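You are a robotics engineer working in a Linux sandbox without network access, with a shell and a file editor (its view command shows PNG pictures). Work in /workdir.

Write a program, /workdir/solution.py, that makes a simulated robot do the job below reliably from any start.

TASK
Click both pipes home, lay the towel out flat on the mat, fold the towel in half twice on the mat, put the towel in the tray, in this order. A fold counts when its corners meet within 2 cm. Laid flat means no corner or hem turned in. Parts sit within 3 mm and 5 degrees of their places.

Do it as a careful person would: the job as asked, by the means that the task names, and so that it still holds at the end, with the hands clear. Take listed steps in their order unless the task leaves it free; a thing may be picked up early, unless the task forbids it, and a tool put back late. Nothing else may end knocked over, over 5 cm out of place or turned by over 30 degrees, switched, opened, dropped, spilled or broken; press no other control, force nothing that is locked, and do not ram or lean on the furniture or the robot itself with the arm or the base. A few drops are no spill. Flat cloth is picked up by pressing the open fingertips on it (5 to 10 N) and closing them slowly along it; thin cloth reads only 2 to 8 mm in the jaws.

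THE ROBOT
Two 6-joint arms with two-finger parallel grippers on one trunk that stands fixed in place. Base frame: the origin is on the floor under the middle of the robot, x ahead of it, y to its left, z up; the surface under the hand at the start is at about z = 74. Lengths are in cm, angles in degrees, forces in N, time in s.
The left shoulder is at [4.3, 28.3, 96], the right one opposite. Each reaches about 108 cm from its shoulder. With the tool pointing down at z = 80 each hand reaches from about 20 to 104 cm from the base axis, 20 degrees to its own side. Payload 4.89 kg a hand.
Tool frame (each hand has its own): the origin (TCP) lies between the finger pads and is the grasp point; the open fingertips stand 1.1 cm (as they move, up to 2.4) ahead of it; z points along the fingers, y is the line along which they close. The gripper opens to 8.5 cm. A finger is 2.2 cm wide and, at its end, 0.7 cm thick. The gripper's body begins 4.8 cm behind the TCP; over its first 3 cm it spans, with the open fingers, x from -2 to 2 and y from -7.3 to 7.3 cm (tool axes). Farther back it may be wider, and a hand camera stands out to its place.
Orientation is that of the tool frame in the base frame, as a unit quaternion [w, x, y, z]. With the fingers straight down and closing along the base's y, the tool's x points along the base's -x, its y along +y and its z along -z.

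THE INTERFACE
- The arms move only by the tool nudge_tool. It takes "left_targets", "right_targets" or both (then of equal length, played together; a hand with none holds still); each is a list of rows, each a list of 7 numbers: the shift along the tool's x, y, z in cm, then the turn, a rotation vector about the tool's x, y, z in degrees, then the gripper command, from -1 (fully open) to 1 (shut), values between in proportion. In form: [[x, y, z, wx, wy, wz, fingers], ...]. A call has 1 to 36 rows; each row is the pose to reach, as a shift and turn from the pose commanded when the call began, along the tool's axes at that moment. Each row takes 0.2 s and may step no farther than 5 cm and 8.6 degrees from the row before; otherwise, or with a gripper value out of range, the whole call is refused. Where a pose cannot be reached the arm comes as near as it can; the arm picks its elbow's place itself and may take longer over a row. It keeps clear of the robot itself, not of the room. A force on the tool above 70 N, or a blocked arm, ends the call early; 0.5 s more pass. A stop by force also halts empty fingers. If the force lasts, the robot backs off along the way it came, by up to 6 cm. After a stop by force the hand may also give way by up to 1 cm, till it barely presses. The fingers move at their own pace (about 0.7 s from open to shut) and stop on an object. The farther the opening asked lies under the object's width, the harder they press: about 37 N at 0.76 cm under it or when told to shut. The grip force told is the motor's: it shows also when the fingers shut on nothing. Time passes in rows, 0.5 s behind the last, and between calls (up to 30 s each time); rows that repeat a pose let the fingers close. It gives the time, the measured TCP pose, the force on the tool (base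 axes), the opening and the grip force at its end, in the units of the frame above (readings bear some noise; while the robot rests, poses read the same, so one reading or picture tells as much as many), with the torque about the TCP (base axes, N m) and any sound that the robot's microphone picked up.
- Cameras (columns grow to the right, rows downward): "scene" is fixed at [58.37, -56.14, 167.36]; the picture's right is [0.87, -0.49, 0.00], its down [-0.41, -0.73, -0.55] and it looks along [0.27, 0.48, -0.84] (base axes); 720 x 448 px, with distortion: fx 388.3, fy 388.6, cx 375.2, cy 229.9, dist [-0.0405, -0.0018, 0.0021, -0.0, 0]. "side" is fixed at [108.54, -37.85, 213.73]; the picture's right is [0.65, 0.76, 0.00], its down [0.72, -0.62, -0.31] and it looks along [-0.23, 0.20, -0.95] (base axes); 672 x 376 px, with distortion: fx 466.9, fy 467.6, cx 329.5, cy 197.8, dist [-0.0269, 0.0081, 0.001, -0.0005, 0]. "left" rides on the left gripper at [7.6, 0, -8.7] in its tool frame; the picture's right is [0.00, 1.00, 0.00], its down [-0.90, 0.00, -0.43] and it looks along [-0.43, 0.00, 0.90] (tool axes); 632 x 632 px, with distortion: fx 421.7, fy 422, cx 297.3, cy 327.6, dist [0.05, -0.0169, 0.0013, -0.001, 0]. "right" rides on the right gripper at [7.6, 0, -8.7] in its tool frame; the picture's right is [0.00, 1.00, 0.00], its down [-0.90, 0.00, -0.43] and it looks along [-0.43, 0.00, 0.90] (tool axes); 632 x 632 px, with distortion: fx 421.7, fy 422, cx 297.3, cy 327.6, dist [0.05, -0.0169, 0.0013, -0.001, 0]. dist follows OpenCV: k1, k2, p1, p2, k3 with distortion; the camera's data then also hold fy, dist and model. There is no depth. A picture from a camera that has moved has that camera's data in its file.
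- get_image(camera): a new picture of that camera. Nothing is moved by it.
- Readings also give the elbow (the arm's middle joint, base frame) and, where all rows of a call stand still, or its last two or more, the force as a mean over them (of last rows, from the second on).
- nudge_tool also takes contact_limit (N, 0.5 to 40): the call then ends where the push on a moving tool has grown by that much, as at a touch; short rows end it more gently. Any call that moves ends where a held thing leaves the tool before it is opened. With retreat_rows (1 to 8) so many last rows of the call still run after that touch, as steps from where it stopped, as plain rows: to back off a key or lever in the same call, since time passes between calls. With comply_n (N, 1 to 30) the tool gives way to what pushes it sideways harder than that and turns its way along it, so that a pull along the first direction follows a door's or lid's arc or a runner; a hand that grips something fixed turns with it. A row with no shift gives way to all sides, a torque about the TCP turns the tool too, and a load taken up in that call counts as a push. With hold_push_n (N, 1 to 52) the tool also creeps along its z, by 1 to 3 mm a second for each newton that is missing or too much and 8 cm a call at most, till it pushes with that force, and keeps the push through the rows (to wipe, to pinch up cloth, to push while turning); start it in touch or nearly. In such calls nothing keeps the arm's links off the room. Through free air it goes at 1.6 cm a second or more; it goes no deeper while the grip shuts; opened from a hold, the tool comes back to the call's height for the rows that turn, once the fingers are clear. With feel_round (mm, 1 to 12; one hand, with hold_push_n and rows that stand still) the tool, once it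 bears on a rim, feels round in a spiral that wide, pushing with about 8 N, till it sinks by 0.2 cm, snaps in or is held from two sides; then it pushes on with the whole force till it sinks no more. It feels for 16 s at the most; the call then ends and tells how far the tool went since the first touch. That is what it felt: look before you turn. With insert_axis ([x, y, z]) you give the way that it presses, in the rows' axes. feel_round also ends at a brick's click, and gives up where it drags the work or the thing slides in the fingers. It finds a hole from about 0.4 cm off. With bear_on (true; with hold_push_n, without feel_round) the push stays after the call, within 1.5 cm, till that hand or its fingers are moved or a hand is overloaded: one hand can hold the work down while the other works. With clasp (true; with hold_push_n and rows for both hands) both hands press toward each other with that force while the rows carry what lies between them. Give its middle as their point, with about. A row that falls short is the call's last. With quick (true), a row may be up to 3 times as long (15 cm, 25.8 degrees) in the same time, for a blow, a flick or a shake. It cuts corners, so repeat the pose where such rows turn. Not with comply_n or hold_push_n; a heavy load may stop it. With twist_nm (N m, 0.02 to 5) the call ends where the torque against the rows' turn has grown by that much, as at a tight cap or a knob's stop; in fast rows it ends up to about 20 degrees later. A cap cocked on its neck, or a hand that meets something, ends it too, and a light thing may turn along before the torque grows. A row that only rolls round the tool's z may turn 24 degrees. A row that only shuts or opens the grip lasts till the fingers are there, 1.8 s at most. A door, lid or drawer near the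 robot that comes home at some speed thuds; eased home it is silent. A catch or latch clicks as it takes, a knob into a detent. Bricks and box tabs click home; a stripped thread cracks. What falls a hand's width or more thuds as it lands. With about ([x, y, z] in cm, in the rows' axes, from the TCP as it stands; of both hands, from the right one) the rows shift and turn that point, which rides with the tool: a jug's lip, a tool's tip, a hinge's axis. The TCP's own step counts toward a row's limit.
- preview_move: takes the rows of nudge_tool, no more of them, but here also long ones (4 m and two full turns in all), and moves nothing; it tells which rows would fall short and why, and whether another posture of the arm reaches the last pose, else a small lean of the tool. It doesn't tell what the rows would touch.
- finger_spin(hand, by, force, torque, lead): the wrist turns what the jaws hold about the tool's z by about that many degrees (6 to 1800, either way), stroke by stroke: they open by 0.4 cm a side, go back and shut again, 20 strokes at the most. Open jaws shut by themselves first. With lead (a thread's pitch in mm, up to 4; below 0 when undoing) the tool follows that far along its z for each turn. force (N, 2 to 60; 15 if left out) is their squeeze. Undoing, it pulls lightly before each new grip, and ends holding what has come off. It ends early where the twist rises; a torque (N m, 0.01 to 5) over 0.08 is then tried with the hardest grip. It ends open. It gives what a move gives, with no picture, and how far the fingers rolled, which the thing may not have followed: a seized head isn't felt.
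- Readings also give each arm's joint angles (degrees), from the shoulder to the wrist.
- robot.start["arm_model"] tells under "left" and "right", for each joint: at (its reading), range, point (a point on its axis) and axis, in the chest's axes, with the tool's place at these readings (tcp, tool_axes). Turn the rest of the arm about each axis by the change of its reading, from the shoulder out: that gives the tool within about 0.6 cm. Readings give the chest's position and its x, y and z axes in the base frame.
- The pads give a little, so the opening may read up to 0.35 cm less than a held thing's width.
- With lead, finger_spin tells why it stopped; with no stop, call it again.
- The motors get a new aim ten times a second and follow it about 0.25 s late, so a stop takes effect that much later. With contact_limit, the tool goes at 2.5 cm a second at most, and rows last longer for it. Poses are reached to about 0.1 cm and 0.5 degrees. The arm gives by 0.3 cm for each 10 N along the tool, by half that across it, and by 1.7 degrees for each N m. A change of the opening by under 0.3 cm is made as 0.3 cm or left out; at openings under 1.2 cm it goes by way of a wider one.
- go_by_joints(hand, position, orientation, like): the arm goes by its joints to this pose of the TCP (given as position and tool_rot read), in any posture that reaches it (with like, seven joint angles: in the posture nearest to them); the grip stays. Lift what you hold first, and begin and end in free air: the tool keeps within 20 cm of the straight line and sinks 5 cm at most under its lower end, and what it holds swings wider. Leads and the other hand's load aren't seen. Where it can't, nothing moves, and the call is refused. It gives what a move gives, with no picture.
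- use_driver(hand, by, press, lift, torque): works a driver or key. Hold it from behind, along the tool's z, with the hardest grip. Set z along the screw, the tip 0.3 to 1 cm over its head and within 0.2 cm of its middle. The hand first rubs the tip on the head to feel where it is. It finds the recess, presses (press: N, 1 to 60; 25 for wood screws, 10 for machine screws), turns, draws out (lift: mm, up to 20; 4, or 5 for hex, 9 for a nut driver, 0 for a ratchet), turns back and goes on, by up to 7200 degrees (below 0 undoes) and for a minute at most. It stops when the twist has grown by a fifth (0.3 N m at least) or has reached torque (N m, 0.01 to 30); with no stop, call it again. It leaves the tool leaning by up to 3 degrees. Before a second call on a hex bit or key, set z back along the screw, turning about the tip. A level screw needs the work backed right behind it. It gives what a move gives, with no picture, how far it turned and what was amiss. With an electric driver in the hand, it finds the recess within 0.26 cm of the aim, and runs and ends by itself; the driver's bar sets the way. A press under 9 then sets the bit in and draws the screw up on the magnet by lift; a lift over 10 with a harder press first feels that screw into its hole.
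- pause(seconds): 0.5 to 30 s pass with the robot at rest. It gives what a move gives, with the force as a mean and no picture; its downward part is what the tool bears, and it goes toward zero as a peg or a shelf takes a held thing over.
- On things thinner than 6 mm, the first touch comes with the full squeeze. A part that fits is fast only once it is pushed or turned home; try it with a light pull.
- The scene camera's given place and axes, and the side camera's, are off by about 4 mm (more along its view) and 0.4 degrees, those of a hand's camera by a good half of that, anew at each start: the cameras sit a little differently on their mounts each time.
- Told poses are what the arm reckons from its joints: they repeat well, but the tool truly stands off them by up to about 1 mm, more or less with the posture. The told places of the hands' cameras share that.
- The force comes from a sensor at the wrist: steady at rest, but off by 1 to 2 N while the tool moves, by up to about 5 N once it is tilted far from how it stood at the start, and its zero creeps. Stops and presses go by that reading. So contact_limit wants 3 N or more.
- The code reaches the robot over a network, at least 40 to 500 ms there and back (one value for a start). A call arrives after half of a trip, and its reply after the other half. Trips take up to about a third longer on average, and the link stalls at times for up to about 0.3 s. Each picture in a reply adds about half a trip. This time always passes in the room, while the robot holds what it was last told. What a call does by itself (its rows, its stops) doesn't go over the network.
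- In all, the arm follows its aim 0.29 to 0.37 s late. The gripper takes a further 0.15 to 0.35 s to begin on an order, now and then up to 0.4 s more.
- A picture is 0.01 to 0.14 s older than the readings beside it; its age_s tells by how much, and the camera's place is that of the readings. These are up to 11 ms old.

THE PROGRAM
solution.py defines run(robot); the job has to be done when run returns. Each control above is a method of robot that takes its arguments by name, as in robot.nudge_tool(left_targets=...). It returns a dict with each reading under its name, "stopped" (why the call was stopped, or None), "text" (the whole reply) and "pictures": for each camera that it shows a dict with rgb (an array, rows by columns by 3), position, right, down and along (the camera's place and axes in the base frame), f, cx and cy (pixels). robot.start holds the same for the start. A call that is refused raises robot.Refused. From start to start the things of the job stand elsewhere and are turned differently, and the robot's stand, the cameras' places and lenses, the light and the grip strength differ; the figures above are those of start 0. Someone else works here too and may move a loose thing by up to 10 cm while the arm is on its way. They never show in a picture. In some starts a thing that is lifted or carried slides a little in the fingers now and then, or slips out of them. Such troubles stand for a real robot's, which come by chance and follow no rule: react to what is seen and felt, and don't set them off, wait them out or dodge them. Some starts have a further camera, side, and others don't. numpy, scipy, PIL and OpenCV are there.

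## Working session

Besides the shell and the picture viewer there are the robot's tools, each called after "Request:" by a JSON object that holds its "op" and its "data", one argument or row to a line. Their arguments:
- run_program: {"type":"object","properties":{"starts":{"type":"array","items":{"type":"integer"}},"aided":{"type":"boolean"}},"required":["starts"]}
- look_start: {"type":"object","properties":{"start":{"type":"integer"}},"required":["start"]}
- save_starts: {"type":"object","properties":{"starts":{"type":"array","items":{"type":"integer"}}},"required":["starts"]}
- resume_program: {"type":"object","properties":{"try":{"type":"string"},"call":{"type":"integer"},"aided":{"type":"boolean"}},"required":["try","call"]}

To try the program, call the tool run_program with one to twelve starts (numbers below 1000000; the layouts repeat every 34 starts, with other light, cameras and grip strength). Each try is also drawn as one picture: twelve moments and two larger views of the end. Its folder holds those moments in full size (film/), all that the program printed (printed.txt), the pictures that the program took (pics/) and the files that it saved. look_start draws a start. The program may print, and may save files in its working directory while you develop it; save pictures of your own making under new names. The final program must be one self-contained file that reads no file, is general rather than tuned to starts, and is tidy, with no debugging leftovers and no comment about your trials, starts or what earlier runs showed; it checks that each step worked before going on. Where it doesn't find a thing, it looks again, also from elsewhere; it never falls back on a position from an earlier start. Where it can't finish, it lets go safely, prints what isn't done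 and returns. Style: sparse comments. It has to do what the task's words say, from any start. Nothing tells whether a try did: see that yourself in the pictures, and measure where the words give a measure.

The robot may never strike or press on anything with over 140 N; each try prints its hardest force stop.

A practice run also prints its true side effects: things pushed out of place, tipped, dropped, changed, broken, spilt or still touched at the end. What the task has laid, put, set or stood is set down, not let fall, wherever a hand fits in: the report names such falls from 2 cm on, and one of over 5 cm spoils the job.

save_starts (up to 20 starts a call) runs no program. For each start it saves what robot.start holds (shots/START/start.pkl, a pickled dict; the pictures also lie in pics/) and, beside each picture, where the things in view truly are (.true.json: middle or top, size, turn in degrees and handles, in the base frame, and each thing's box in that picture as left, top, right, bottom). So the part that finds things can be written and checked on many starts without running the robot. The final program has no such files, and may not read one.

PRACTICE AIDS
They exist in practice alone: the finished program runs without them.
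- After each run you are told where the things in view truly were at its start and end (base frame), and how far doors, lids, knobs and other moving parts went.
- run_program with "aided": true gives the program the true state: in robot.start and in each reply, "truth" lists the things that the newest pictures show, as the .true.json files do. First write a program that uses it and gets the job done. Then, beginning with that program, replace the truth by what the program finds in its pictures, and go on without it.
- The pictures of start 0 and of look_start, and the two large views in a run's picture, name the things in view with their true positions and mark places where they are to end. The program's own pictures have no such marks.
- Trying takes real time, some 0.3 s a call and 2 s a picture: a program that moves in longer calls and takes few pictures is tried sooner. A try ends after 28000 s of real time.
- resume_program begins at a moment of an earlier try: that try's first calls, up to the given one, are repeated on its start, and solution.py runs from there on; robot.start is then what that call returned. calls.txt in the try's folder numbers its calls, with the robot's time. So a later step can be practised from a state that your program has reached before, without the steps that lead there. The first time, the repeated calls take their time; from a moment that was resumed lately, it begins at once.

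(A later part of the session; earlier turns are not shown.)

View /tmp/flat.png

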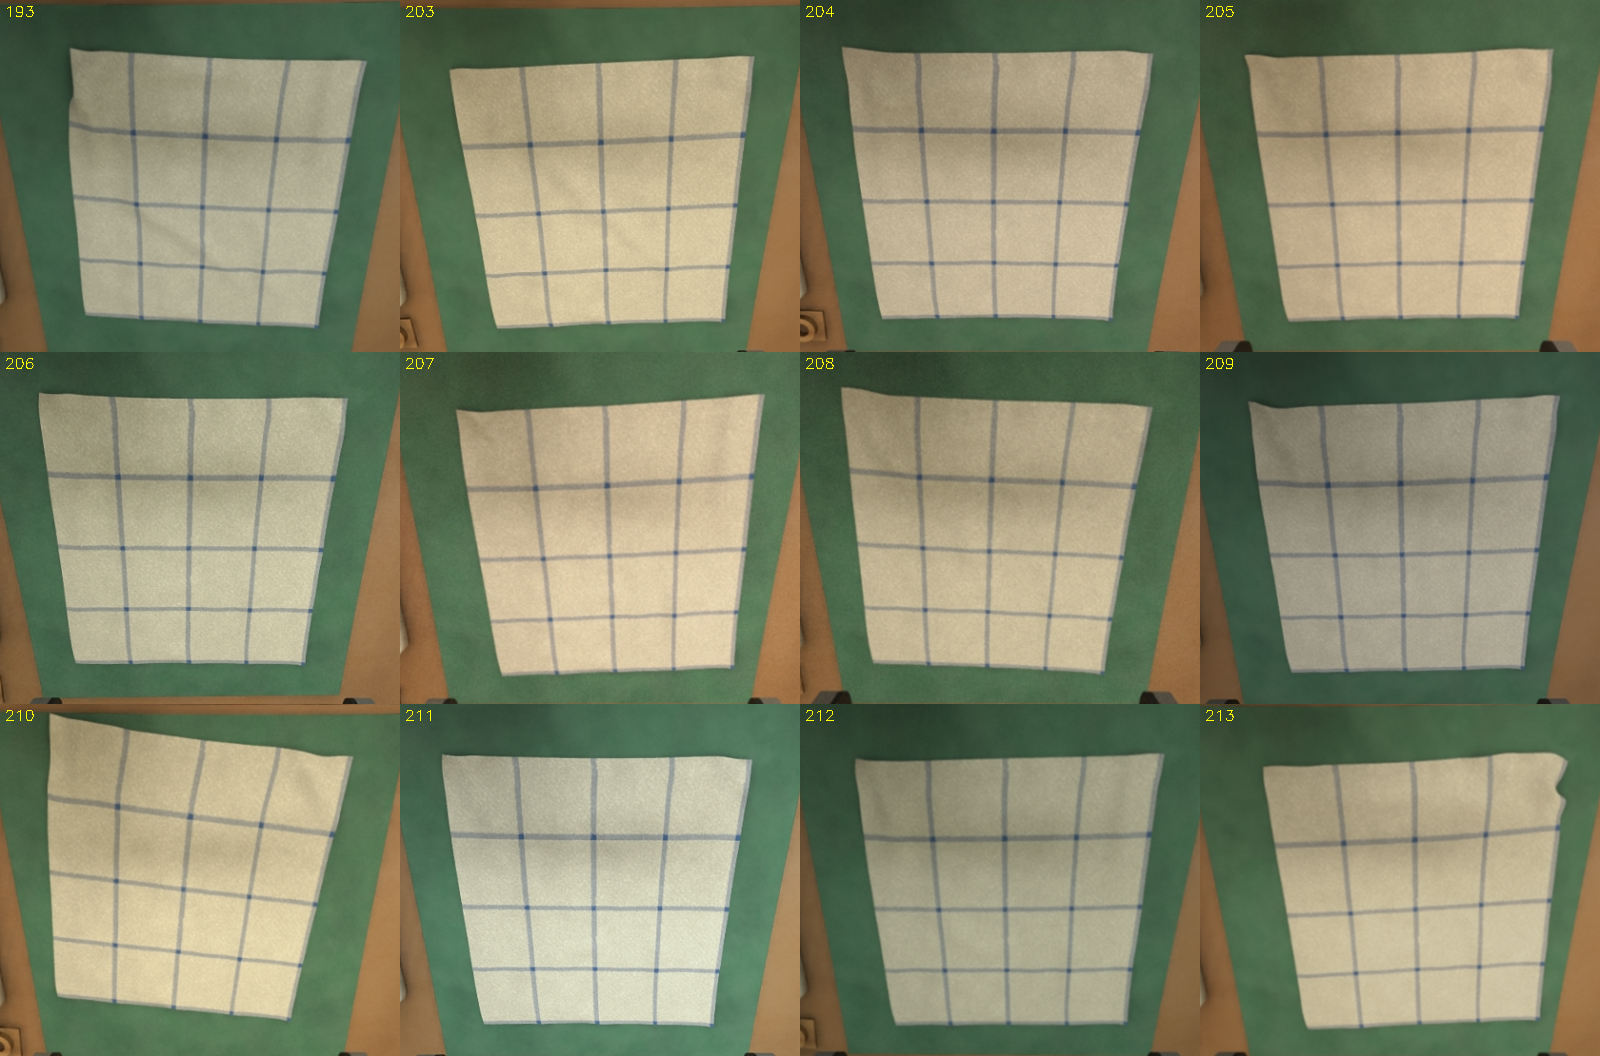

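View /tmp/sq.png

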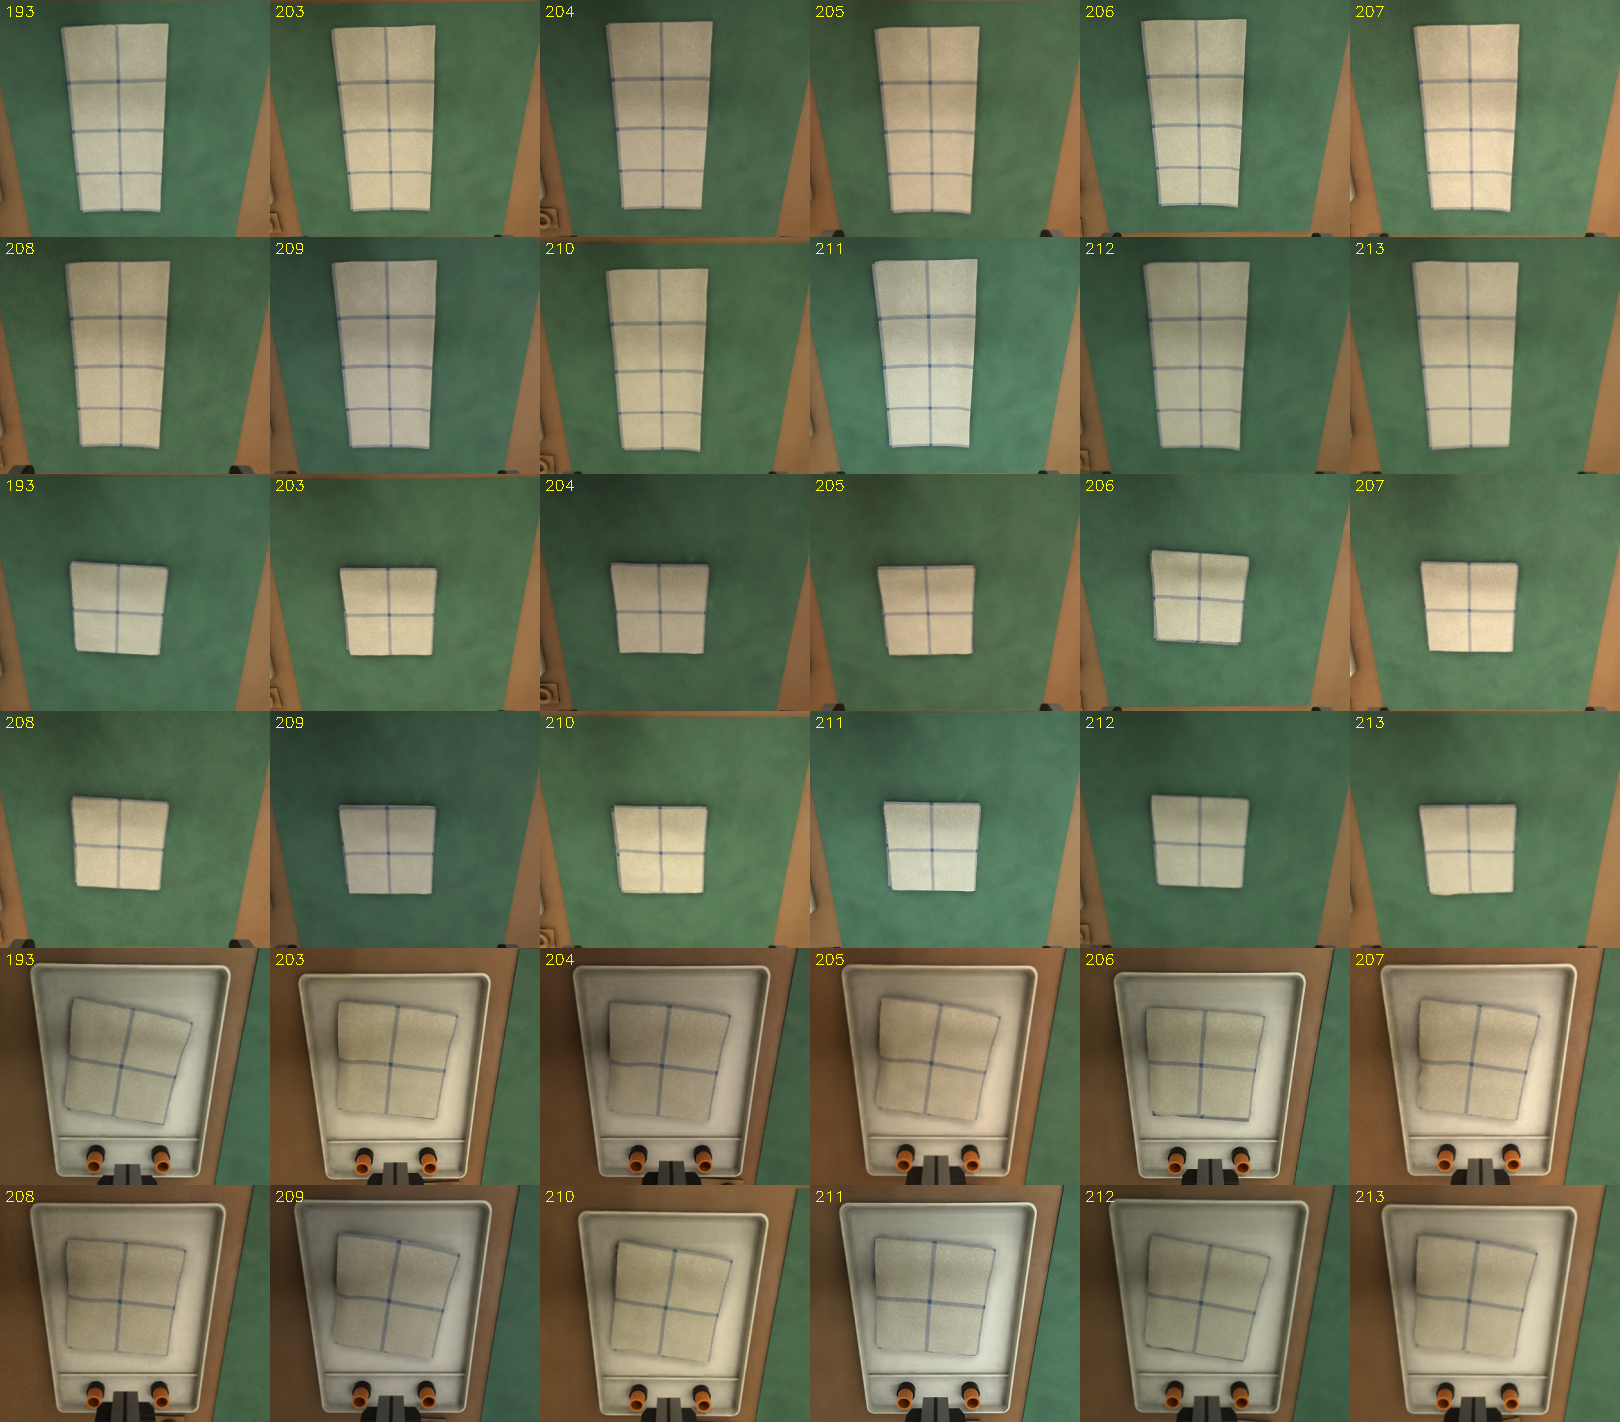

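View /tmp/m.png

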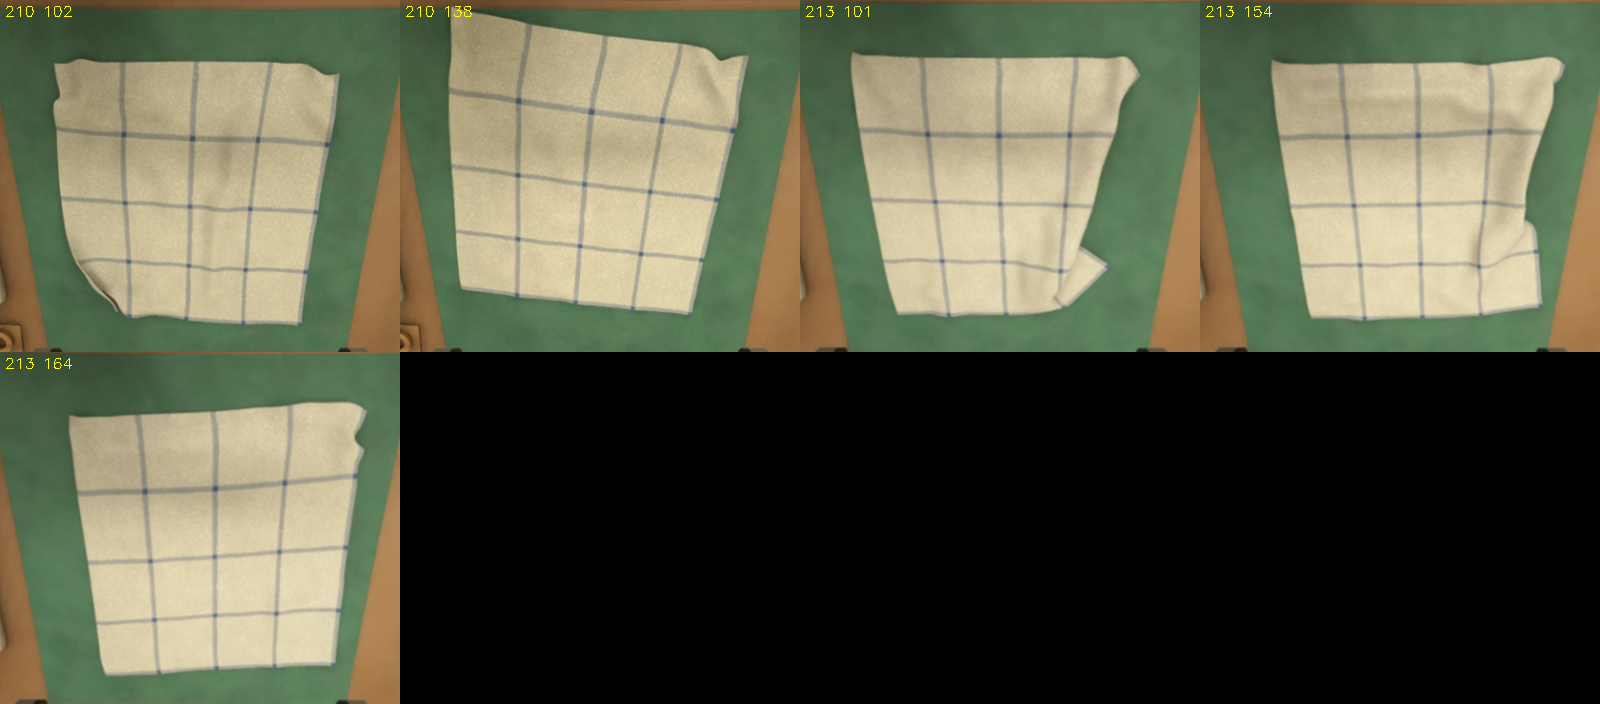

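```bash
cd /workdir; python3 - <<'E'
import cv2,numpy as np
a=cv2.imread('runs/117_start213/pics/174_right.png')[60:190,390:520]
b=cv2.imread('runs/117_start210/pics/149_right.png')[10:140,90:220]
cv2.imwrite('/tmp/c.png',np.hstack([cv2.resize(i,None,fx=5,fy=5,interpolation=cv2.INTER_CUBIC) for i in (a,b)]))
E
cmp solution.py runs/117_start213/solution.py && echo same; grep -n "open(\|truth\|import \|print(" solution.py
```

```text
same
2:from itertools import combinations
4:import cv2
5:import numpy as np
6:from scipy.ndimage import gaussian_filter1d, maximum_filter1d, minimum_filter1d
7:from scipy.optimize import least_squares
8:from scipy.spatial.transform import Rotation
1412:        print(f'Stopped: {reason}. Not done: {", ".join(step for step, done in steps.items() if not done)}.')
```

View /tmp/c.png

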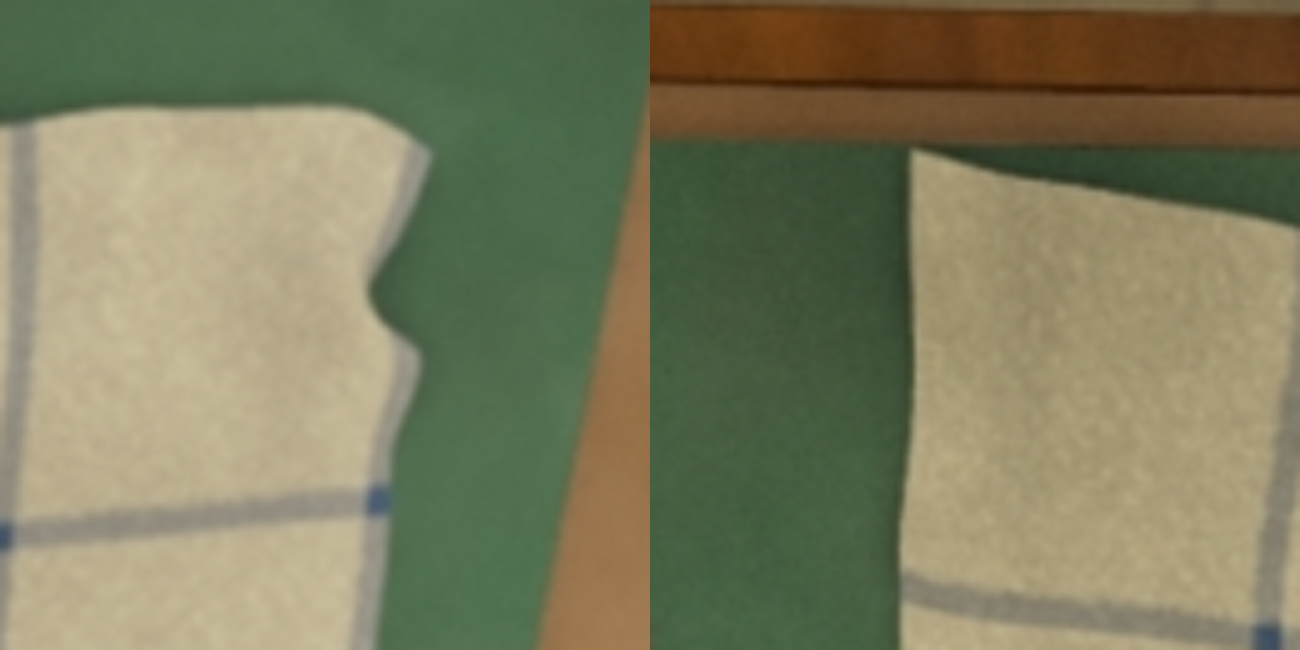

